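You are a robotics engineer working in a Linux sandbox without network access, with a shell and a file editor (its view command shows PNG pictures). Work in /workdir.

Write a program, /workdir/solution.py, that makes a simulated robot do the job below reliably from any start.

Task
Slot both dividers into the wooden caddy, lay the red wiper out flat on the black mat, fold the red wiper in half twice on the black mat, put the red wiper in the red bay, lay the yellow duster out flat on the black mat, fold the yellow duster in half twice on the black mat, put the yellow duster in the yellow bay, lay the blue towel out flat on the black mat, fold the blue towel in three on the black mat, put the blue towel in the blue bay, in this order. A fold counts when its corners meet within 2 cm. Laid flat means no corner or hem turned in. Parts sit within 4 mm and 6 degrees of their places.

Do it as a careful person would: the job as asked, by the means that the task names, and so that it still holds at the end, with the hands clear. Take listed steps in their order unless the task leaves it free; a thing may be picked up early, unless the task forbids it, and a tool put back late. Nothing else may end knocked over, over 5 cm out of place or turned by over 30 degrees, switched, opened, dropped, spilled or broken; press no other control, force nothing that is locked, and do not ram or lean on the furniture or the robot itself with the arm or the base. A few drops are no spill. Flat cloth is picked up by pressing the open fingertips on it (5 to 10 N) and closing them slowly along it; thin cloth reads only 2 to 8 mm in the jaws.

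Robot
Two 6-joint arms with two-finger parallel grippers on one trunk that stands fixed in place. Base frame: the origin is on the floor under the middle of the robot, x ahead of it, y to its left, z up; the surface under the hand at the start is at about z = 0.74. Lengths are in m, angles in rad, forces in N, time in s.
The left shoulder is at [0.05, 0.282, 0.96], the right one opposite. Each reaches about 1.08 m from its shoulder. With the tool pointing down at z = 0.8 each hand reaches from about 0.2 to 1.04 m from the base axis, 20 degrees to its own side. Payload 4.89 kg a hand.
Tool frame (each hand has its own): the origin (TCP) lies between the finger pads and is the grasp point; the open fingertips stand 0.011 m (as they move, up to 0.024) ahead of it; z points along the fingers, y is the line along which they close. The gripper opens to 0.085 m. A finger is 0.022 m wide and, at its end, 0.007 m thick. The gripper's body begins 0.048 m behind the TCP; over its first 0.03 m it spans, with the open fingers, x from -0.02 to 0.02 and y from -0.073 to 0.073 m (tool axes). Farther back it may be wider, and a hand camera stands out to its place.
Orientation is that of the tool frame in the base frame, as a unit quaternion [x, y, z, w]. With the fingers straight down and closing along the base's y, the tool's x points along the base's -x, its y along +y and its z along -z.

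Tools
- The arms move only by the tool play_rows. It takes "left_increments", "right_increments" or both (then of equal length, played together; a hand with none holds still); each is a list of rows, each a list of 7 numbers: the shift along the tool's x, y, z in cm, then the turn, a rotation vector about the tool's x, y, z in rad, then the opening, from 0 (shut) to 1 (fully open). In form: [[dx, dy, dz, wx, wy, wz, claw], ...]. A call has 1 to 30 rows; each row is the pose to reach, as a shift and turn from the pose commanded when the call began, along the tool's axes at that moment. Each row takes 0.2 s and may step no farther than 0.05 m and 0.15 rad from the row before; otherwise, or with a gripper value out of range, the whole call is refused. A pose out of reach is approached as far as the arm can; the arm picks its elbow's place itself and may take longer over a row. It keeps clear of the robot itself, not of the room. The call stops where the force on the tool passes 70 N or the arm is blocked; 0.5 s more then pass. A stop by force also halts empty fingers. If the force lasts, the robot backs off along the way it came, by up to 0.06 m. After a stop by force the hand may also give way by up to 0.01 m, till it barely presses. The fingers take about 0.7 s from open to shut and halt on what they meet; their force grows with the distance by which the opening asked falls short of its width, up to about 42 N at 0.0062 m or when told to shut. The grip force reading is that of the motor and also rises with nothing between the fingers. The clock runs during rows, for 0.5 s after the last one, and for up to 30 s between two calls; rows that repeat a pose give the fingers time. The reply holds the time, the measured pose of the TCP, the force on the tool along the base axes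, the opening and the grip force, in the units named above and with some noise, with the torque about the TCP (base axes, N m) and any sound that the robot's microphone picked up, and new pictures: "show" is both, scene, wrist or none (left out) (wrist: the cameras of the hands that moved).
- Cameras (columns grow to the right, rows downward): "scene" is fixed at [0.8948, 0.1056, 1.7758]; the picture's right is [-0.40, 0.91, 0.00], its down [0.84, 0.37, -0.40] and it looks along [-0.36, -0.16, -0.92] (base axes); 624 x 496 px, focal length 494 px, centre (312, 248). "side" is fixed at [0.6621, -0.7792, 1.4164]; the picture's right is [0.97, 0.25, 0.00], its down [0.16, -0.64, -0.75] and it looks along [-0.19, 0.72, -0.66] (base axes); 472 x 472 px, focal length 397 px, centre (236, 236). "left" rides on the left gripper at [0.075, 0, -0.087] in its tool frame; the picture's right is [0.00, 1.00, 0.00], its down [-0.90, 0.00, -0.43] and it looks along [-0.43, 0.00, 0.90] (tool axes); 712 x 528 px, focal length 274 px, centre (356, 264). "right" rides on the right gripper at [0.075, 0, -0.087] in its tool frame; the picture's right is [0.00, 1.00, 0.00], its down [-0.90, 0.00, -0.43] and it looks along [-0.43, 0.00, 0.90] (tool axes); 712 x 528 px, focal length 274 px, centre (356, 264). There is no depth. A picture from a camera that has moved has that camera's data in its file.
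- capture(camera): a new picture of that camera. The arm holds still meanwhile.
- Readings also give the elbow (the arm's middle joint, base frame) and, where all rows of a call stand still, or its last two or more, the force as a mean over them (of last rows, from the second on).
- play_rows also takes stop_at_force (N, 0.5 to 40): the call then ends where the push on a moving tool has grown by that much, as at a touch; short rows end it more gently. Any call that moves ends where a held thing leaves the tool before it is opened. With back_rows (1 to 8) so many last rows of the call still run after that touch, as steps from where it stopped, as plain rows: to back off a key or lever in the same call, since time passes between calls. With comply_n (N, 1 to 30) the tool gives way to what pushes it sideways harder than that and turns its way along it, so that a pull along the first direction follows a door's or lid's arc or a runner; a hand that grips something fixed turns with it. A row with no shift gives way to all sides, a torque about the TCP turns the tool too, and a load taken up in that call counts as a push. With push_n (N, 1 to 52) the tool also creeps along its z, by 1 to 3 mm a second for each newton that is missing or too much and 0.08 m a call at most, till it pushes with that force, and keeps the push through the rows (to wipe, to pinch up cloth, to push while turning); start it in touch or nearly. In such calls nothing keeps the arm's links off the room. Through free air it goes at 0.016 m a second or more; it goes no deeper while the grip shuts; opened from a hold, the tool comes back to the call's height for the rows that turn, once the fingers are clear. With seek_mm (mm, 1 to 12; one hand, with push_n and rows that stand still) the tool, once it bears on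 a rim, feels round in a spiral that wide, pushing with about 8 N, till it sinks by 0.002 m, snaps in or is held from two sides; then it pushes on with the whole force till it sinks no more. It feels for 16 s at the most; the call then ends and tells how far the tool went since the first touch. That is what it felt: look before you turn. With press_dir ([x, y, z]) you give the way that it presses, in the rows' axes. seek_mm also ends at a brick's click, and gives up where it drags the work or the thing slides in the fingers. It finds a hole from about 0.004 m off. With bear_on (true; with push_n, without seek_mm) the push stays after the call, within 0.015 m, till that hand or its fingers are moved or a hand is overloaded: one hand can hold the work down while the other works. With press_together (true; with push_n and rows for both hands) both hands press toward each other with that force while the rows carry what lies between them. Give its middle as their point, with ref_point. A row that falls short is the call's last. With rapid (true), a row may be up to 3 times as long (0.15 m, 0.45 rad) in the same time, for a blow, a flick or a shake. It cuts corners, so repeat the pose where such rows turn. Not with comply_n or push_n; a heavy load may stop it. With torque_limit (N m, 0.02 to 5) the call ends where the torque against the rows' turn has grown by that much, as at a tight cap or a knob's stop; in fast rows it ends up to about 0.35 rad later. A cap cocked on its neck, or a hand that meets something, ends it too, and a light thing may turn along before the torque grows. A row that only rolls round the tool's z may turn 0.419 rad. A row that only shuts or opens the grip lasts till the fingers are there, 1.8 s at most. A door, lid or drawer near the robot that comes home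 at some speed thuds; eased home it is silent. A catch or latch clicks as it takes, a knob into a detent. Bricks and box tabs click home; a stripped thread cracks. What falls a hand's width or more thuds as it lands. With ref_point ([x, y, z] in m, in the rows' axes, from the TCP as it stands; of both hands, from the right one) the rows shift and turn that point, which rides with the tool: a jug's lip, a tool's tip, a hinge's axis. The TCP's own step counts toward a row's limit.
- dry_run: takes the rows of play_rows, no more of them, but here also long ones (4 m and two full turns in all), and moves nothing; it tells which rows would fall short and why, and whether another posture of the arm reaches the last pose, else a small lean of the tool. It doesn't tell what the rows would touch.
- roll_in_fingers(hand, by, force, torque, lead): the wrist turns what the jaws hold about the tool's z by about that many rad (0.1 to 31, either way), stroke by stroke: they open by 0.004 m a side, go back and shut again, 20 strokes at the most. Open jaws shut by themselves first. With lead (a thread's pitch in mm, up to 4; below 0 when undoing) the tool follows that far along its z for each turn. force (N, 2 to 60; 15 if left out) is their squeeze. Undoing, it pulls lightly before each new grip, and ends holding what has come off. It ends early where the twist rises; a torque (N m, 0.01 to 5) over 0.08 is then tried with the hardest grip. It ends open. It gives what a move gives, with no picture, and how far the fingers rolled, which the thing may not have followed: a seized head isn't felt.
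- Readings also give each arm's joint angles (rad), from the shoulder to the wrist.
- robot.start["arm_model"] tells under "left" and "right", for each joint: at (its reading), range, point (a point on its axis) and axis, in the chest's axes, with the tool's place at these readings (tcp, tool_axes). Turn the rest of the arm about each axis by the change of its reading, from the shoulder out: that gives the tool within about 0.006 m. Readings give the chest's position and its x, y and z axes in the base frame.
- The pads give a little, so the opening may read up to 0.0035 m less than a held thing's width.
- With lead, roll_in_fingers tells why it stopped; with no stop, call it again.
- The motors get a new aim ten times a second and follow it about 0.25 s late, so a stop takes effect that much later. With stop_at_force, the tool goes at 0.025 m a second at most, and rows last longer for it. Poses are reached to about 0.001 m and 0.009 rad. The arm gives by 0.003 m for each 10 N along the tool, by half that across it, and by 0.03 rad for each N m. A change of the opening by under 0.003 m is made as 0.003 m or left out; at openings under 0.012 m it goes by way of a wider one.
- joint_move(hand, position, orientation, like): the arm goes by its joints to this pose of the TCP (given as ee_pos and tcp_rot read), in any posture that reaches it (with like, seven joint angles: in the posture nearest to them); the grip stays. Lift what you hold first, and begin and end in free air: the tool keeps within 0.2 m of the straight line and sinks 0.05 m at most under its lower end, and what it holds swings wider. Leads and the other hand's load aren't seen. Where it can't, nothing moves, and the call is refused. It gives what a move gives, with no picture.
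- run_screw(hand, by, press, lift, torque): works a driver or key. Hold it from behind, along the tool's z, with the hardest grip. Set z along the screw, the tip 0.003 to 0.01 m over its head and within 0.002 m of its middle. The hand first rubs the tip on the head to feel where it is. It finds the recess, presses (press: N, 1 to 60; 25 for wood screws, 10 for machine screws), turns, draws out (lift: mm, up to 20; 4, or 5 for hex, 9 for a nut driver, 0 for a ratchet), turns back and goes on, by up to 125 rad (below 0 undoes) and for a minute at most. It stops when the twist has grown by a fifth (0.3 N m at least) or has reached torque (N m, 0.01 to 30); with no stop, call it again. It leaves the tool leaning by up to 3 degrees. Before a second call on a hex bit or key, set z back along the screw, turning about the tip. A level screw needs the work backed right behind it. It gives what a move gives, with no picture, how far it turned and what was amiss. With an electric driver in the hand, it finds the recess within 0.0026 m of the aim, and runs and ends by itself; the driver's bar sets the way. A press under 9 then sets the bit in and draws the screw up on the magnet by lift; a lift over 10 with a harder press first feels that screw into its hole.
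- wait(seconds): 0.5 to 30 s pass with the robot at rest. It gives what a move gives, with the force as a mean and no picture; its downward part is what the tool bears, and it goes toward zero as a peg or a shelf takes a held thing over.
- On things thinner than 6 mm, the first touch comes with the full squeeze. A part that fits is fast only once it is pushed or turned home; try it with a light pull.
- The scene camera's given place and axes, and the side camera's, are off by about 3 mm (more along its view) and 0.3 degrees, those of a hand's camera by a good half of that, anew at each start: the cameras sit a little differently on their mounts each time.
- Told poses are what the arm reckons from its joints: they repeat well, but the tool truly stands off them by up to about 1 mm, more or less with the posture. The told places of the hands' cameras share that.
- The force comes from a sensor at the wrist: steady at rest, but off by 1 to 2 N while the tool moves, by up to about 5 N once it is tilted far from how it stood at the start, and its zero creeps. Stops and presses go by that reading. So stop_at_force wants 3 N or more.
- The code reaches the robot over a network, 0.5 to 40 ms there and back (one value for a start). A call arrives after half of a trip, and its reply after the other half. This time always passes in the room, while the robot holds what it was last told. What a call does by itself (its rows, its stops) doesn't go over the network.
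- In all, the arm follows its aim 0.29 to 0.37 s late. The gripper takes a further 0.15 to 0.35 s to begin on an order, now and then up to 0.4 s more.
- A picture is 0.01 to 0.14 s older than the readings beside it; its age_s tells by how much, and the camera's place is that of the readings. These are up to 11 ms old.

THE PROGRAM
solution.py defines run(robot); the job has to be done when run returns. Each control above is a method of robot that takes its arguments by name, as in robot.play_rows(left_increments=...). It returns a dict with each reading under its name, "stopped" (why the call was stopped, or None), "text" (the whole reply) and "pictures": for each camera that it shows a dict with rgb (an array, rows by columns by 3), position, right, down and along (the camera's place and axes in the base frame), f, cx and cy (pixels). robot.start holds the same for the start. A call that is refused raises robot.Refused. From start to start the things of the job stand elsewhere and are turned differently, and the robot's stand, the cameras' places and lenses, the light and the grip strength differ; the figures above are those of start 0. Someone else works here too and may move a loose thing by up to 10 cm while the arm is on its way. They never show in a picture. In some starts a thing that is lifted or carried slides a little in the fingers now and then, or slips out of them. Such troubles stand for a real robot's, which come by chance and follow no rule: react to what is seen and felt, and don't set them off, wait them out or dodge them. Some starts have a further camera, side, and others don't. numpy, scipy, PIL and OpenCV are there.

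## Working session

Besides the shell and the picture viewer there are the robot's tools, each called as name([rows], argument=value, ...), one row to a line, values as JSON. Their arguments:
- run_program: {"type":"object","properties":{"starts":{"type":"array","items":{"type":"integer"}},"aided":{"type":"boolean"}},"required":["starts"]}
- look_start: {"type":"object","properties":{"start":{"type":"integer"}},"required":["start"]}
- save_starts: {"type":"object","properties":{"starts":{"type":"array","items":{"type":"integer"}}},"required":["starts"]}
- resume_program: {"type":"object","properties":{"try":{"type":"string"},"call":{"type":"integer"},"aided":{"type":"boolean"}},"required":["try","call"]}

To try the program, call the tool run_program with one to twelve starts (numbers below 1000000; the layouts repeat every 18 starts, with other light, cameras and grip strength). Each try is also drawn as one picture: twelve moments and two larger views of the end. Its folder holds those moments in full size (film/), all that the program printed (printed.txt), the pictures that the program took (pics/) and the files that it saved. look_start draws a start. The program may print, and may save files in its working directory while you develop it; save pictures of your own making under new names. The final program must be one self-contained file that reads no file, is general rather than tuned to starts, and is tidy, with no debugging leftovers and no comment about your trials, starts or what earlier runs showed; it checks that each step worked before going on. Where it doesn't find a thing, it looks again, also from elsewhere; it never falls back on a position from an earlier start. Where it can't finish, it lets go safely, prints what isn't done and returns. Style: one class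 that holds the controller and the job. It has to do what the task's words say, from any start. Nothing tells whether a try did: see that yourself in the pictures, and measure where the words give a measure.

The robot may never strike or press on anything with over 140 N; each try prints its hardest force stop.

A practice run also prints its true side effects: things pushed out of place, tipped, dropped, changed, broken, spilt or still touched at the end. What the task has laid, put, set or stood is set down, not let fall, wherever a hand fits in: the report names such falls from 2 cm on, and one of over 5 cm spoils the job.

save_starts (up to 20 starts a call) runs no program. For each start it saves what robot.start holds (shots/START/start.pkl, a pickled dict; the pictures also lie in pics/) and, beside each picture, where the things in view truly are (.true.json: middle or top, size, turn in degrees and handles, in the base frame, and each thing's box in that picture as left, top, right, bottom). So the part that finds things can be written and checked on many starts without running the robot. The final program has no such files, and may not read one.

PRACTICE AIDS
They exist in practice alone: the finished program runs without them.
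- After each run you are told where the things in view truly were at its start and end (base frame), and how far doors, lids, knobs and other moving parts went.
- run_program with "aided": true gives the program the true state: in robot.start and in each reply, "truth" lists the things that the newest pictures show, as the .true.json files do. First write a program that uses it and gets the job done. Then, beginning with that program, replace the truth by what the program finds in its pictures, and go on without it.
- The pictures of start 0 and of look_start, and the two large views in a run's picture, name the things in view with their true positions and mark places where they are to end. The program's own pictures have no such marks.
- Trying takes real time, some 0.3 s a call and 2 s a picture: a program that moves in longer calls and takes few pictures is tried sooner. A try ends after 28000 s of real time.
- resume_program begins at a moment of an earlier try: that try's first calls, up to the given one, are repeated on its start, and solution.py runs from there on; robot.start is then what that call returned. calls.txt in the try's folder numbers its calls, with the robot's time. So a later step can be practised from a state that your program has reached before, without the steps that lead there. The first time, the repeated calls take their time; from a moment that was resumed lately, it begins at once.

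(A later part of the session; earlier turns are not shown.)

```bash
cd /workdir && for f in x43 x66 x67 x68 x72 x75; do echo "### $f"; cat src/$f.py; done; echo; cat src/dbg.py; cat dev/v.sh src/build.py
```

```text
### x43
class E(Dbg):
    def edge_grip(s,quad,i,side,inset,splay,lean,gap=0.04,give=0.5):
        w=s.unit(quad[3-i]-quad[i]); inw=s.unit(quad[1-i]-quad[i]); head=s.unit(w*np.cos(splay)+inw*np.sin(splay))
        close=s.left_of(head)*np.sign(s.left_of(head)@inw)
        return dict(point=quad[i]+inw*side+w*inset,yaw=s.heading(head),pitch=-lean,give=close*(gap-0.003)*give,out=-close,gap=gap,i=i)
    def tpinch(s,grips,layers=1,force=6):
        for h,g in grips.items(): g['yaw']=s.unwound(h,g['point'],g['yaw'])
        s.stage(grips)
        s.move({h:[s.hold_at(h,g,z-s.retreat(g['gap'])*np.cos(g['pitch']),g['gap']) for z in (0.07,0.015,0.002+0.0012*layers)] for h,g in grips.items()})
        try: s.play({h:[(s.pos[h]+s.at(g['give']*f,0),s.rot[h],g['gap']*(1-f)) for f in (0,0,0,0,1,1)] for h,g in grips.items()},push_n=force)
        except RuntimeError: s.tag+='!'
        s.move({h:[s.pos[h]+UP*0.02] for h in grips},may_slip=True); assert all(s.holds(h) for h in grips)
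        s.tag+=' o'+'/'.join(f'{s.opening(h)*1000:.1f}' for h in grips)
    def widths(s,hands,q):
        pics=[s.picture(h) for h in hands]; w=s.unit(q[2]+q[3]-q[0]-q[1]); ends=[]
        grid=np.linspace(q[0],q[1],60)[:,None]+np.arange(0,0.33,0.001)[:,None]*w
        for z,way in ((0.006,-1),(0.002,1)):
            pts=np.dstack([grid,np.full(grid.shape[:2],s.mat[2]+z)])
            m=np.any([s.colour_mask(s.sample(p,pts),s.colour) for p in pics],0)&(grid[...,1]>s.mat[1]-0.184)
            lab=ndimage.label(ndimage.binary_opening(m,np.ones((2,4))))[0]; m=lab==1+np.bincount(lab.ravel())[1:].argmax()
            e=np.where(m,way*np.arange(m.shape[1]),np.nan); e=np.array([np.nanmax(c) if k.any() else np.nan for c,k in zip(e,m)])
            ends.append([way*np.nanpercentile(part,50 if way<0 else 80)/1000 for part in (e[1:18],e[-18:-1])])
        wd=np.subtract(ends[1],ends[0]); s.note('FOLD','W',np.int32(wd*1000),'sl',np.int32((ends[1]-(q[[3,2]]-q[:2])@w)*1000)); return wd
    def turned(s,g,w,ahead,height,angle):
        rot=Rotation.from_rotvec(s.at(s.left_of(w),0)*angle)*s.down(g['yaw'],g['pitch'])
        return s.at(g['point']+g['give']+w*ahead,s.mat[2]+height)-rot.apply(UP*FINGERTIP),rot
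    def page(s,g,w,travel,apex,low,angle):
        return [s.turned(g,w,x,z,angle*f) for x,z,f in ((0.008,0.028,0.35),(0.025,0.05,0.7),(0.055,apex-0.012,1),(0.085,apex,1),(travel-0.025,low+0.008,1),(travel,low,1))]
    def turn_over(s,q,grips,layers,angle,short,apex,force=6,low=0.03):
        w=s.unit(q[2:].mean(0)-q[:2].mean(0)); s.way=-w; L=np.array([s.distance(q[i],q[3-i]) for i in (0,1)])
        s.note('FOLD','Q',np.int32(1000*np.linalg.norm(q-np.roll(q,-1,0),axis=1)),np.int32(1000*np.linalg.norm(q[:2]-q[2:],axis=1)))
        travel={h:(q[3-g['i']]+q[g['i']]-2*(g['point']+g['give']))@w-short for h,g in grips.items()}
        s.tpinch(grips,layers,force); s.move({h:s.page(g,w,travel[h],apex,low,angle) for h,g in grips.items()},step=0.03)
        for n in range(5):
            e=s.widths(list(grips),q)-L/2
            if n==4 or e.mean()<0.003 and (e.max()<0.004 or len(grips)==1): break
            more={h:1.7*np.clip(e.mean()+np.clip(e[g['i']]-e.mean(),-0.004,0.004)*(len(grips)>1),0,0.02) for h,g in grips.items()}
            s.move({h:[s.turned(g,w,travel[h]+more[h]*f,low+z,angle) for f,z in ((-0.5,0.012*n),(0.3,0),(1,0))[2*(n==0):]] for h,g in grips.items()},step=0.02)
            travel={h:travel[h]+more[h] for h in grips}
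        s.shot('held',*list(grips)[:1])
        s.move({h:[(None,None,0.05)]*3+[s.pos[h]+s.at(w*0.015,0.04)] for h in grips}); s.part(grips)
    def press_apart(s,points,amount,force=4):
        line=s.unit(points['left']-points['right']); lean=float(np.clip((0.17+0.1*abs(line[0])-s.distance(*points.values()))*3.5,0,0.45))
        grips={h:dict(point=p,pitch=-lean,yaw=s.unwound(h,p,s.heading(-SIDE[h]*line))) for h,p in points.items()}
        s.stage(grips); s.approach(grips,0.013,2)
        s.play({h:[(s.pos[h]+s.at(SIDE[h]*line*amount*f/2,0),s.rot[h],0.013) for f in (0,0,0,0,0,0.25,0.5,0.75,1,1,0.9)] for h in HANDS},push_n=force); s.part(HANDS)
    def plan_turn(s,q,make,short,apex,most,low=0.03):
        w=s.unit(q[2:].mean(0)-q[:2].mean(0)); best=None
        for order,lean in itertools.product(((0,1),(1,0)),np.arange(0.45 if w[1]>0.5 else 0.6,-0.2,-0.1)):
            grips=make(order,lean); travel={h:(q[3-g['i']]+q[g['i']]-2*(g['point']+g['give']))@w-short+0.025 for h,g in grips.items()}
            ok=lambda P:all(s.reaches(h,*p) and s.wrist(h,*p)[1][2]>0.885 and abs(s.wrap(s.yaw(p[1])-s.easy_yaw(h,p[0])))<2.7 for h,p in P.items()) and (len(P)<2 or s.clearance(P)>0.004)
            if not ok({h:s.turned(g,w,0,0.006,0) for h,g in grips.items()}) or not all(s.reaches(h,*s.hold_at(h,dict(g,yaw=s.unwound(h,g['point'],g['yaw'])),0)) for h,g in grips.items()): continue
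            for angle in np.arange(min(most,lean+(0.9 if w[1]<-0.5 else 1.15)),0.7,-0.1):
                P={h:s.page(g,w,travel[h],apex,low,angle) for h,g in grips.items()}
                if all(ok({h:P[h][k] for h in P}) for k in (5,3,1)):
                    if best is None or angle>best[0]+0.01: best=angle,lean,grips
                    break
        return best
    def fold1(s,q,faces=(np.pi,np.pi/2,0,-np.pi/2),side=0.04,splay=0.3):
        plans=[(p,k) for a in faces for k in [s.facing(q,a)] for p in [s.plan_turn(k,lambda order,lean:{h:s.edge_grip(k,i,0.029,0.014 if lean>0.08 else 0.003,0,lean) for h,i in zip(HANDS,order)},0.06,0.09,1.4)] if p]
        (angle,lean,grips),q=max(plans,key=lambda p:round(p[0][0],2)); w=s.unit(q[2:].mean(0)-q[:2].mean(0)); s.note('FOLD',f'w{np.degrees(s.heading(w)):.0f} a{angle:.2f} l{lean:.2f}')
        s.turn_over(q,grips,1,angle,0.07,0.09); k=s.facing(s.see('f1'),s.heading(w))
        s.press_apart({h:k[i]+s.unit(k[1-i]-k[i])*0.02-w*0.018 for h,g in grips.items() for i in [1-g['i']]},0.036); return s.see('str'),w
    def fold2(s,q,w,two):
        make=lambda k:(lambda order,lean:{h:s.edge_grip(k,i,0.021,0.025,0.9,lean,0.04,0.35) for h,i in zip(HANDS,order)}) if two else (lambda order,lean:{HANDS[order[0]]:s.edge_grip(k,int((k[1]-k[0])@w>0),0.056,0.016,0,lean,0.044,-0.25)})
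        plans=[(p,k) for a in (1,-1) for k in [s.facing(q,s.heading(w)+a*np.pi/2)] for p in [s.plan_turn(k,make(k),0.04,0.1,1.35 if two else 1.5)] if p]
        (angle,lean,grips),q=max(plans,key=lambda p:round(p[0][0],2)); s.note('FOLD',f'a{angle:.2f} l{lean:.2f}')
        s.turn_over(q,grips,2,angle,0.06,0.1,9); return s.see('f2')
    def stage(s,grips):
        R={h:s.hold_at(h,grips[h],0.12) if h in grips else s.aside(h) for h in HANDS}
        if len(grips)==2 and abs(s.unit(R['left'][0]-R['right'][0])[0])>0.5: s.move({'left':[R['left']]},**BRISK); s.move({'right':[(R['right'][0]-[0,0.1,0],R['right'][1])]},**BRISK)
        s.move({h:[R[h]] for h in HANDS},**BRISK)
    def part(s,hands):
        s.rise(hands,0.12)
        if len(hands)==2: s.move({h:[s.pos[h]+[0,SIDE[h]*0.06,0.05]] for h in HANDS}); s.move({'right':[s.aside('right')]},**BRISK)
### x66
class E2(E):
    fgap=0.046
    def lower_hem(s,colour,out,log=True):
        o=s.cloth_outline(s.picture('right'),colour,s.mat); t=s.left_of(out)
        i,j=(np.argmax(o@(out+0.6*k*t)) for k in (1,-1)); ends=[o[i],o[j]]; hem=np.roll(o,-j,0)[:(i-j)%len(o)+1]
        p,t=s.fit_line(hem); span=s.distance(*ends); b=np.abs((hem-p)@s.left_of(t)).max()
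        s.note('FOLD',f'hem s{span*1000:.0f} b{b*1000:.0f} a{(p-s.mat[:2])@out*1000:.0f}')
        return p,t,span>0.233 and b<0.012
    def hangfold(s,q):
        q=s.facing(q,0); grips={}; out=s.toward(0.12)
        for h,i in zip(HANDS,(1,0)):
            g=s.edge_grip(q,i,0.042,0.016,0,0); g['yaw']=s.wrap(g['yaw'],np.pi)+np.pi*(h=='right'); grips[h]=g
        s.stage(grips); assert s.pinch(grips)
        P=lambda a:s.mat[:2]+out*a+[0,0.005]
        grips=s.lift(grips,P(0.17),0.26,s.heading(out)+np.pi/2); s.tauten(0.04)
        for n in range(3):
            s.carry(grips,[(P(0.17),0,z) for z in (0.26,0.225)[n==0:]],beat=SWING)
            s.carry(grips,[(P(a),0,z) for a,z in ((0.1,0.195),(-0.03,0.115))],step=0.035)
            mid,t,ok=s.lower_hem(s.colour,out)
            if ok: break
        for path in (((0.05,0.06),(0.032,0.035)),((0.02,0.022),)):
            o=-s.left_of(t); turn=s.wrap(s.heading(t)-s.heading(s.pos['left']-s.pos['right']))
            grips=s.carry(grips,[(mid-o*back,turn,z) for back,z in path],step=0.025)
            if len(path)>1: p,t,_=s.lower_hem(s.colour,o); mid=p+t*((mid-p)@t)
        s.move({h:[s.hold_at(h,dict(g,point=g['point']+o*0.009-g['out']*0.012),0.006)] for h,g in grips.items()},step=0.012)
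        s.play({h:[(s.pos[h],s.rot[h],0)]*4 for h in grips},may_slip=True,push_n=5)
        s.play({h:[(s.pos[h]+s.at(g['out']*w*0.7,-s.retreat(w)),s.rot[h],w) for w in np.linspace(0,0.062,8)[1:]] for h,g in grips.items()}); s.rise(grips)
        return s.see('f1')
    def iron1(s,q):
        k=s.facing(q,0); o=s.unit(k[0]-k[3])
        s.press_apart({h:k[i]+s.unit(k[1-i]-k[i])*0.028-o*0.02 for h,i in zip(HANDS,(1,0))},0.04); return s.see('str')
    def ridge2(s,q):
        grips=s.crease_grips(s.facing(q,np.pi/2),0.5,0.02)
        if grips['left']['point'][0]<grips['right']['point'][0]: grips={h:grips[OTHER[h]] for h in HANDS}
        for h,g in grips.items(): g['yaw']=s.wrap(g['yaw']+SIDE[h]*np.pi/2)-SIDE[h]*np.pi/2
        s.stage(grips); assert s.pinch(grips,s.fgap,2)
        s.lay_over(grips,0.128,2,np.pi); return s.see('f2')
    def hop(s,q,kind):
        q=s.facing(q,0); c=q[1]; u,v=s.unit(q[2]-c),s.unit(q[0]-c); h='right'
        p,close,gap,force={'A':(c+u*0.06+v*0.045,u,0.075,14),'B':(c+u*0.045+v*0.06,v,0.075,14),'C':(c+(u+v)*0.028,s.unit(u-v),0.06,10)}[kind]
        g=dict(point=p,yaw=s.easy_yaw(h,p)+s.wrap(s.heading(close)+np.pi/2-s.easy_yaw(h,p),np.pi),pitch=0.0,out=np.zeros(2)); grips={h:g}
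        s.stage(grips); s.approach(grips,gap,4)
        s.play({h:[(s.pos[h],s.rot[h],gap*f) for f in (1,1,1,1,1,0.5,0,0)]},push_n=force); s.tag+=f' o{s.opening(h)*1000:.1f}'
        d=s.unit(u+v)*(kind=='C')
        s.carry(grips,[(p,0,0.17),(p+d*0.14,0,0.15)],step=0.03,may_slip=True); s.spy('up')
        s.carry(grips,[(p+d*0.02,0,0.03),(p,0,0.01)],step=0.03,may_slip=True); s.release(grips,0.083 if kind!='C' else 0.05)
        return s.see('hop'+kind)
    def lies_flat(s,o):
        r=CaddyJob.lies_flat(s,o); return r or s.robot.T[NAMES[s.colour]]['lies_open']>=0.955
def run(robot):
    k=startno(robot); r=Rec(robot); s=E2(r); s.colour=colour=['red','yellow'][k%2]
    try:
        s.find_mat(); s.picture('scene')
        o=s.lay_flat(colour,np.array(r.T[NAMES[colour]]['centre'])[:2],5); s.note('RES',int(r.clock)); assert o is not None
        q=s.ridge2(s.iron1(s.hangfold(s.square_up(colour,o))))
        for kind in ('ABC','BCA','CAB')[k%3]: q=s.hop(q,kind)
    except Exception: r.log(traceback.format_exc())
### x67
class E2(E):
    fgap=0.046
    def rolled(s,h,g,point,height,w,angle,gap=None):
        rot=Rotation.from_rotvec(s.at(s.left_of(w),0)*angle)*s.down(g['yaw'],g['pitch'])
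        return s.at(point,s.mat[2]+height)-rot.apply(UP*FINGERTIP),rot,gap
    def ridge2(s,q,roll=1.0,low=0.025):
        grips=s.crease_grips(s.facing(q,np.pi/2),0.5,0.02)
        if grips['left']['point'][0]<grips['right']['point'][0]: grips={h:grips[OTHER[h]] for h in HANDS}
        for h,g in grips.items(): g['yaw']=s.wrap(g['yaw']+SIDE[h]*np.pi/2)-SIDE[h]*np.pi/2
        s.stage(grips); assert s.pinch(grips,s.fgap,2)
        return s.land(grips,roll,low)
    def land(s,grips,roll,low):
        w=np.array([1.,0]); start=s.mat[:2]-w*0.11
        grips=s.lift(grips,start,0.14); s.spy('air',w)
        s.move({h:[s.rolled(h,g,g['point']+w*a,z,w,roll*f) for a,z,f in ((0,0.12,0),(0.04,0.1,0.1),(0.09,0.085,0.3),(0.15,0.055,0.7),(0.2,low,1))] for h,g in grips.items()},step=0.025)
        s.shot('down','left')
        s.move({h:[(None,None,0.022)]*3+[s.pos[h]+s.at(w*0.03,0.012),s.pos[h]+s.at(w*0.05,0.06)] for h in HANDS},step=0.015)
        s.move({h:[s.hold_at(h,dict(g,point=g['point']+w*0.22+[0,SIDE[h]*0.04]),0.13)] for h,g in grips.items()},**BRISK)
        return s.see('f2')
    def press(s,q):
        k=s.facing(q,0); grips=s.crease_grips(k,0.1,0.02); w=grips['left']['out']
        s.stage(grips); s.approach(grips,0.013,6)
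        s.play({h:[(s.pos[h]+s.at(w*f,0),s.rot[h],0.013) for f in (0,0,0,0,0,0,0.005,0.01,0.015,0.02)] for h in HANDS},push_n=5); s.part(HANDS)
        return s.see('press')
    def hop(s,q,kind):
        T=np.array(s.robot.T[NAMES[s.colour]]['own_corners'])[:,:2].mean(0); i=np.linalg.norm(q-T,axis=1).argmin()+2*(kind=='b')
        q=np.roll(q,1-i,0); c=q[1]; u,v=s.unit(q[2]-c),s.unit(q[0]-c); d=s.unit(u+v); h='right'
        p,gap,force={'c':(c+d*0.04,0.07,8),'b':(c+d*0.028,0.05,6)}[kind]
        g=dict(point=p,yaw=s.easy_yaw(h,p)+s.wrap(s.heading(d)-s.easy_yaw(h,p),np.pi),pitch=0.0,out=np.zeros(2)); grips={h:g}
        s.stage(grips); s.approach(grips,gap,4)
        s.play({h:[(s.pos[h],s.rot[h],gap*f) for f in (1,1,1,1,1,0,0)]},push_n=force); s.tag+=f' o{s.opening(h)*1000:.1f}'
        s.carry(grips,[(p+d*0.04,0,0.09),(p+d*0.14,0,0.18)],step=0.03,may_slip=True); s.shot('up','scene')
        s.move({h:[s.rolled(h,g,p+d*a,z,-d,r) for a,z,r in ((0.16,0.16,0),(0.12,0.13,0),(0.03,0.06,0.3),(0,0.014,0.4))]},step=0.03,may_slip=True)
        s.move({h:[(None,None,0.03)]*3+[s.pos[h]+UP*0.06]})
        return s.see('hop'+kind)
def run(robot):
    r,s=resumed(robot,E2)
    try:
        q=s.press(s.ridge2(s.see('f1'),ROLL))
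        for k in HOPS: q=s.hop(q,k)
    except Exception: r.log(traceback.format_exc())
### x68
class E3(E2):
    def iron(s,points,travel,force=4,gap=0.013):
        line=s.unit(points['left']-points['right'])
        grips={h:dict(point=p,pitch=0.0,yaw=s.unwound(h,p,s.heading(-SIDE[h]*line))) for h,p in points.items()}
        s.stage(grips); s.approach(grips,gap,2)
        s.play({h:[(s.pos[h]+s.at(SIDE[h]*line*f,0),s.rot[h],gap) for f in [0]*5+[travel/2,travel,travel-0.003,travel-0.003]*(travel>0)] for h in HANDS},push_n=force); s.rise()
    def stroke(s,q,face,depth,inset,travel,force=4):
        k=s.facing(q,face); o=s.unit(k[0]-k[3]); order=(1,0) if k[1][1]>k[0][1] else (0,1)
        s.iron({h:k[i]+s.unit(k[1-i]-k[i])*np.broadcast_to(inset,2)[i]-o*depth for h,i in zip(HANDS,order)},travel,force)
def run(robot):
    r,s=resumed(robot,E3)
    try:
        q=s.see('f1')
        for ins in ((0.02,0.088),(0.088,0.02)): s.stroke(q,np.pi,0.006,ins,0,8)
        q=s.see('crease')
        s.stroke(q,0,0.016,0.022,0.008,3); q=s.see('hem')
        s.stroke(q,0,0.016,0.022,0.008,3); q=s.see('hem')
        s.ridge2(q,ROLL)
    except Exception: r.log(traceback.format_exc())
### x72
class E4(E3):
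    def ridge2(s,q,roll,pre):
        grips=s.crease_grips(s.facing(q,np.pi/2),0.5,0.014)
        if grips['left']['point'][0]<grips['right']['point'][0]: grips={h:grips[OTHER[h]] for h in HANDS}
        for h,g in grips.items(): g['yaw']=s.wrap(g['yaw']+SIDE[h]*np.pi/2)-SIDE[h]*np.pi/2
        s.stage(grips)
        if pre:
            s.approach(grips,0.08,2); s.play({h:[(s.pos[h],s.rot[h],g) for g in [0.08]*5+[0.08-pre]*3] for h in HANDS},push_n=8)
            for n in range(2): s.move({h:[(s.at(s.pos[h],s.mat[2]+0.055),None,0.084-pre)] for h in HANDS},may_slip=True)
        assert s.pinch(grips,GAP,2)
        w=np.array([1.,0]); grips=s.lift(grips,s.mat[:2]-w*0.12,0.14); s.way=w; s.shot('air','left')
        s.put(grips,w,roll,((0,0.12,0),(0.04,0.1,0),(0.09,0.08,0.3),(0.15,0.04,0.8),(0.19,0.01,1),(0.24,0.008,1)))
        return s.see('f2')
    def put(s,grips,w,roll,path):
        lo=0.008*np.sin(roll)
        s.move({h:[s.rolled(h,g,g['point']+w*a,z+lo,w,roll*f) for a,z,f in path] for h,g in grips.items()},step=0.025)
        s.shot('down',list(grips)[0]); s.at_=s.middle(grips)+w*path[-1][0]
        s.move({h:[(s.pos[h]+s.at(w*0.004,0.012*np.sin(roll)),None,0.024)]*4+[s.pos[h]+s.at(w*0.06*np.sin(roll),0.07)] for h in grips},step=0.025)
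        s.move({h:[s.hold_at(h,dict(g,point=g['point']+w*path[-1][0]+[0,SIDE[h]*0.04]),0.13)] for h,g in grips.items()},**BRISK)
    def hop1(s,roll,roll2):
        h='right'; w=np.array([1.,0]); g=dict(point=s.at_,yaw=-np.pi/2,pitch=0.0,out=w); grips={h:g}; s.stage(grips)
        s.move({h:[s.rolled(h,g,g['point']+w*np.tan(roll)*z,z+0.005+0.024*np.sin(roll),w,roll,0.034) for z in (0.06,0.015,0)]+[s.rolled(h,g,g['point'],0.006+0.008*np.sin(roll),w,roll,0.0)]*2})
        s.move({h:[(None,None,0.0)]}); s.tag+=f' o{s.opening(h)*1000:.1f}'
        grips=s.carry(grips,[(g['point']-w*0.03,0,0.07),(g['point']-w*0.08,0,0.14),(g['point']-w*0.2,0,0.14)],step=0.03); s.shot('air',h)
        s.put(grips,w,roll2,((0,0.12,0),(0.04,0.09,0),(0.1,0.04,0.8),(0.13,0.01,1),(0.15,0.008,1)))
        return s.see('hop1')
def run(robot):
    r,s=resumed(robot,E4)
    try:
        q=s.see('f1')
        for ins in ((0.02,0.088),(0.088,0.02)): s.stroke(q,np.pi,0.006,ins,0,8)
        for n in range(2): s.stroke(q,0,0.016,0.022,0.009,3)
        q=s.ridge2(s.see('hem'),ROLL,PRE); s.hop1(ROLL,0.4)
    except Exception: r.log(traceback.format_exc())
### x75
class E5(E4):
    def lower_hem(s,colour,out,hand='right'):
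        ends=[o[np.argmax(o@(out+0.7*SIDE[h]*s.left_of(out)))] for h in HANDS for o in [s.cloth_outline(s.picture(h),colour,s.mat)]]
        p,t,span,b=np.mean(ends,0),s.unit(ends[0]-ends[1]),s.distance(*ends),0
        T=np.array(s.robot.T[NAMES[s.colour]]['own_corners']); T=T[np.argsort(T[:,2])[:2]].mean(0)
        s.note('FOLD',f'hem s{span*1000:.0f} b{b*1000:.0f} a{(p-s.mat[:2])@out*1000:.0f} e{s.distance(T,p)*1000:.0f}')
        return p,t,span>0.233 and b<0.012
    def hangfold(s,q):
        q=s.facing(q,0); out=s.toward(0.0); grips=s.crease_grips(q,1/6,0.014)
        for g in grips.values(): g['give']=-g['out']*0.02
        s.stage(grips); assert s.pinch(grips,0.042)
        P=lambda a:s.mat[:2]+out*(a+0.042)+[0,0.005]
        grips=s.lift(grips,P(0.16),0.23,s.heading(out)+np.pi/2); s.tauten(0.03)
        for n in range(2):
            s.carry(grips,[(P(0.16),0,z) for z in (0.23,0.21)[n==0:]],beat=SWING); s.shot('air','scene')
            s.carry(grips,[(P(a),0,z) for a,z in ((0.1,0.175),(-0.04,0.085))],step=0.035)
            mid,t,ok=s.lower_hem(s.colour,out); s.shot('low','left')
            if ok: break
        o=-s.left_of(t); turn=s.wrap(s.heading(t)-s.heading(s.pos['left']-s.pos['right']))
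        grips=s.carry(grips,[(mid-o*0.105,turn,0.06)],step=0.025)
        p,t,_=s.lower_hem(s.colour,o); d=(p-mid)@o+0.105-0.066
        s.move({h:[s.rolled(h,g,g['point']+o*(d+a),z,o,r) for a,z,r in ((-0.005,0.042,-0.6),(0.008,0.026,-0.6),(0,0.009,-0.5),(0,0.006,0))] for h,g in grips.items()},step=0.015); s.shot('down','left')
        s.release({h:dict(g,out=o) for h,g in grips.items()},0.05)
        return s.see('f1')
def run(robot):
    r,s=resumed(robot,E5)
    try:
        q=s.hangfold(s.fit_quad(s.look_at_cloth(s.colour)))
        if MORE:
            for ins in ((0.02,0.088),(0.088,0.02)): s.stroke(q,np.pi,0.006,ins,0,8)
            q=s.ridge2(s.see('hem'),ROLL,0); s.hop1(ROLL,0.45)
    except Exception: r.log(traceback.format_exc())


import pickle, time, traceback
NAMES={'red':'red wiper','yellow':'yellow duster','blue':'blue towel'}
class Rec:
    def __init__(s, r):
        s.r=r; s.start=r.start; s.Refused=r.Refused; s.f=open('log.txt','w'); s.n=0; s.T={}; s.take(r.start); s.clock=r.start.get('clock',0)
    def take(s,rep):
        for x in rep.get('truth') or []: s.T[x['name']]=x
    def log(s,*a):
        print(*a,file=s.f,flush=True)
    def __getattr__(s,name):
        def call(**kw):
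            try: rep=getattr(s.r,name)(**kw)
            except Exception as e:
                s.log('REFUSED',name,e); raise
            s.n+=1; s.take(rep); s.clock=rep.get('clock',s.clock)
            o={k:v for k,v in kw.items() if 'incre' not in k}
            line=f"#{s.n} {s.clock:.1f} {name if name!='play_rows' else ''}{o if o else ''}"
            for h in ('left','right'):
                if (h+'_increments' in kw or name=='wait' or kw.get('hand')==h) and h+'_ee_pos' in rep:
                    line+=f" | {h[0].upper()} {rep[h+'_ee_pos']} F{rep[h+'_wrist_force']} o{rep[h+'_opening']*1000:.1f}".replace(', ',',')
            if rep.get('stopped'): line+=' STOP '+str(rep['stopped'])[:110]
            extra=[l for l in rep.get('text','').split('\n') if not l.startswith(('clock','left_','right_','chest','left joints','right joints','stopped in','stops so far'))]
            if extra and name!='capture': line+=' TXT '+' / '.join(extra)[:300]
            s.log(line)
            for c,p in (rep.get('pictures') or {}).items():
                q=dict(p); q['rgb']=cv2.imencode('.png',p['rgb'])[1]
                pickle.dump({'pic':q,'truth':rep.get('truth')},open(f'c{s.n:03d}_{c}.pkl','wb'))
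            return rep
        return call
class Dbg(CaddyJob):
    tag=''
    def note(s,*a):
        s.robot.log('  *',*[np.round(x,4).tolist() if isinstance(x,(np.ndarray,float)) else x for x in a])
    def px(s,p): return tuple(int(round(x)) for x in ((np.array(p[:2])-s.view[1])*1000)[::-1])
    def draw(s,c,colour):
        im=np.ascontiguousarray(s.view[0][...,::-1]*255).astype(np.uint8); t=s.robot.T.get(NAMES[colour]); tag=s.tag; s.tag=''
        if c is not None:
            for p in c[::3]: cv2.circle(im,s.px(p),0,(255,255,255))
            for k in s.corners(c):
                if k['doubt']<4: cv2.putText(im,f"{k['doubt']:.1f}",s.px(k['point']-s.unit(sum(k['sides']))*0.02-[0,0.015]),0,0.6,(0,255,0),2,cv2.LINE_AA)
            tag+=f' A{s.area(c)*1e4:.0f}'
        if t:
            for i,p in enumerate(t['own_corners']):
                cv2.circle(im,s.px(p),3,(255,255,0),-1); cv2.putText(im,str(i),s.px(p),0,0.6,(255,255,0),2,cv2.LINE_AA)
            tag+=f" {t['lies_open']*100:.0f}%"
            s.note('truth',colour,t['lies_open'],t['top_z'],t['own_corners'])
        s.note('SEE',colour,tag)
        cv2.putText(im,f"{s.robot.n}{tag}",(5,40),0,0.65,(0,255,255),2,cv2.LINE_AA)
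        s.im=im; s.imname=f'v{s.robot.n:03d}.jpg'; cv2.imwrite(s.imname,im)
    def mark(s,text,grips):
        for g in grips:
            for w in(1,-1):
                f=g['point']+w*0.024*g['out']; n=s.left_of(g['out'])*0.011; cv2.line(s.im,s.px(f-n),s.px(f+n),(255,0,255),4)
        cv2.putText(s.im,text,(115,540),0,1.2,(255,0,255),3); cv2.imwrite(s.imname,s.im); s.note('ACT',text)
    def hung(s,view,pic,colour,top,across,found):
        s.colour=colour
        im=np.ascontiguousarray(view.transpose(1,0,2)[::-1,::-1,::-1]*255).astype(np.uint8); P=lambda q:(int(round(210-q[0]*1000)),int(round(-q[1]*1000)))
        for c in found[:1]:
            for q in c[::4]: cv2.circle(im,P(q),0,(0,0,0))
        t=s.robot.T.get(NAMES[colour]); u=s.unit((top-pic['position'])[:2])
        for i,p in enumerate(t['own_corners'] if t else []):
            d=np.array(p)-pic['position']; q=pic['position']+d*((top-pic['position'])[:2]@u)/(d[:2]@u)-top
            c=(255,255,0) if (np.array(p)-top)[:2]@u<0 else (255,0,255); cv2.circle(im,P((q@across,q[2])),2,c,-1); cv2.putText(im,str(i),P((q@across,q[2])),0,0.5,c,1,cv2.LINE_AA)
        if t: s.note('HANG',top,s.yaw(s.rot['left']),s.yaw(s.rot['right']),t['own_corners'])
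        if s.tag: s.note('SEE',colour,s.tag)
        im=im[90:400,105:315].copy(); cv2.putText(im,f'{s.robot.n}{s.tag}',(2,14),0,0.5,(0,255,0),1,cv2.LINE_AA); s.tag=''
        s.imname=f'h{s.robot.n:03d}.jpg'; cv2.imwrite(s.imname,im)
    def aimed(s,hand,p,target):
        if 'seen' in target:
            f,q=target['seen']; im=cv2.imread(f); cv2.circle(im,(int(105-q[0]*1000),int(-90-q[1]*1000)),10,(0,200,0),2); cv2.imwrite(f,im)
        s.note('ACT',('Sh' if 'seen' in target else 'Lo')+f"{np.linalg.norm(target['point'])*1000:.0f}")
        if not s.robot.T: return
        pic=s.picture(hand); T=np.array(s.robot.T[NAMES[s.colour]]['own_corners']); i=np.linalg.norm(T-p,axis=1).argmin()
        s.note('RES',i,np.round(s.spin(-s.yaw(s.rot[hand])).apply(T[i]-p)*1000).astype(int))
        im=pic['rgb'][...,::-1].copy(); cv2.circle(im,tuple(s.project(pic,p).astype(int).tolist()),6,(0,255,0),2)
        for q in T: cv2.circle(im,tuple(np.clip(s.project(pic,q),-99,999).astype(int).tolist()),3,(255,255,0),-1)
        cv2.imwrite(f'h{s.robot.n:03d}.jpg',im[::-1,::-1][60:460,206:506])
    way=np.array([-1.,0])
    def offs(s):
        t=s.robot.T[NAMES[s.colour]]; T=np.array(t['own_corners']); D=np.linalg.norm(T[:,None]-T[None],axis=2)*1000; air=t['top_z']>0.84
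        Q=np.c_[-T[:,2] if air else T[:,:2]@-s.way,T[:,:2]@s.left_of(-s.way)]*1000; f=lambda v:'%d,%d'%tuple(np.round(v))
        if s.colour=='blue' or D.max()<150: txt=' '.join(f(q-Q.mean(0)) for q in Q)+('' if s.colour=='blue' or air else f' ={D.max():.0f}')
        else: txt=' '.join(f'{i}{j}:'+f(Q[i]-Q[j]) for i,j in (((0,1),(3,2)) if D[0,1]<D[0,3] else ((0,3),(1,2))))
        return txt+('' if air else f" h{(t['top_z']-0.744)*1000:.0f}")
    def spy(s,tag,way=None):
        if way is not None: s.way=way
        if not s.robot.T: return
        for cam in ('left','right','scene'):
            s.robot.T.pop(NAMES[s.colour],0); s.picture(cam)
            if NAMES[s.colour] in s.robot.T: return s.note('FOLD',tag,s.offs())
    def see(s,tag,where=None,hand='left'):
        s.picture('scene'); w=np.array(s.robot.T[NAMES[s.colour]]['centre']) if where is None else where
        s.move({hand:[(s.at(w[:2]+[0.05,0],TABLE+0.18),s.down(0,0.15),JAW)]*3,OTHER[hand]:[s.aside(OTHER[hand])]},**BRISK)
        pic=s.picture(hand); c=s.at(w,s.mat[2]+0.003); im=np.ascontiguousarray(s.top_view(pic,c,0.165,0.0005)[...,::-1]*255).astype(np.uint8)
        for i,p in enumerate(s.robot.T[NAMES[s.colour]]['own_corners']):
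            q=tuple(int(x) for x in ((p[:2]-c[:2]+0.165)*2000)[::-1]); cv2.circle(im,q,3,(255,255,0),-1)
        s.note('FOLD',tag+s.tag,s.offs()); s.tag=''; cv2.putText(im,s.offs(),(5,650),0,1,(0,255,255),2,cv2.LINE_AA); cv2.imwrite(f'f{s.robot.n:03d}.jpg',im)
        if where is None: return s.fit_quad(s.cloth_outline(pic,s.colour,w))
    def snap(s):
        if not s.robot.T: return
        pic=s.picture('scene'); u,v=s.project(pic,(s.pos['left']+s.pos['right'])/2-UP*0.1).astype(int)
        cv2.imwrite(f'h{s.robot.n:03d}.jpg',cv2.getRectSubPix(pic['rgb'][...,::-1].copy(),(260,260),(int(u),int(v))))
STARTS=[[0.5426, 0.2492, 1.0047], [0.5435, 0.1382, 1.0821], [0.6012, 0.3192, 1.0434], [0.5409, 0.1473, 1.0404], [0.5166, 0.2174, 1.0913], [0.6286, 0.2641, 1.0818], [0.6659, 0.305, 1.0062], [0.5519, 0.0977, 1.0902], [0.6188, 0.2939, 1.0737], [0.5923, 0.3202, 1.0646], [0.6824, 0.3433, 1.0726], [0.5719, 0.2745, 1.0612], [0.5277, 0.1916, 1.0394], [0.5976, 0.3557, 0.9914], [0.5326, 0.1744, 1.0662], [0.5139, 0.2244, 1.0403], [0.658, 0.2508, 1.086], [0.598, 0.4542, 1.0277]]
def startno(robot): return int(np.argmin(np.linalg.norm(np.array(STARTS)-robot.start['left_ee_pos'],axis=1)))
def resumed(robot,E):
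    r=Rec(robot); s=E(r); s.picture('left'); s.picture('scene'); s.mat=np.array(r.T['black mat']['top']); s.caddy=np.r_[r.T['wooden caddy']['centre'][:2],0]
    s.colour=min((c for c in NAMES if NAMES[c] in r.T),key=lambda c:s.distance(r.T[NAMES[c]]['centre'],s.mat)); return r,s
def shot(s,tag,*cams):
    for cam in cams:
        pic=s.picture(cam); im=pic['rgb'][...,::-1].copy()
        if cam in HANDS: im=im[40:440,156:556].copy()
        else:
            u,v=s.project(pic,np.array(s.robot.T[NAMES[s.colour]]['centre'])); im=cv2.resize(cv2.getRectSubPix(im,(160,160),(float(u),float(v))),(400,400),interpolation=cv2.INTER_CUBIC)
        cv2.putText(im,tag+s.tag+' '+s.offs(),(3,390),0,0.5,(0,255,0),1,cv2.LINE_AA); cv2.imwrite(f'f{s.robot.n:03d}.jpg',im)
    s.note('FOLD',tag+s.tag,s.offs()); s.tag=''
Dbg.shot=shot
cd /workdir; python3 src/build.py $1; shift; for a in "$@"; do echo "$a" >> solution.py; done
import sys,glob
parts=''.join(open(f).read() for f in sorted(glob.glob('/workdir/src/p[0-8].py')))
if len(sys.argv)>1:
    out=parts+open('/workdir/src/dbg.py').read()+''.join(open('/workdir/src/'+f).read() for f in sys.argv[1].split('+'))
else:
    out=''.join(l for l in (parts+open('/workdir/src/p9.py').read()).splitlines(True) if not l.rstrip().endswith('#D'))
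compile(out,'solution.py','exec')
open(sys.argv[2] if len(sys.argv)>2 else '/workdir/solution.py','w').write(out)
```

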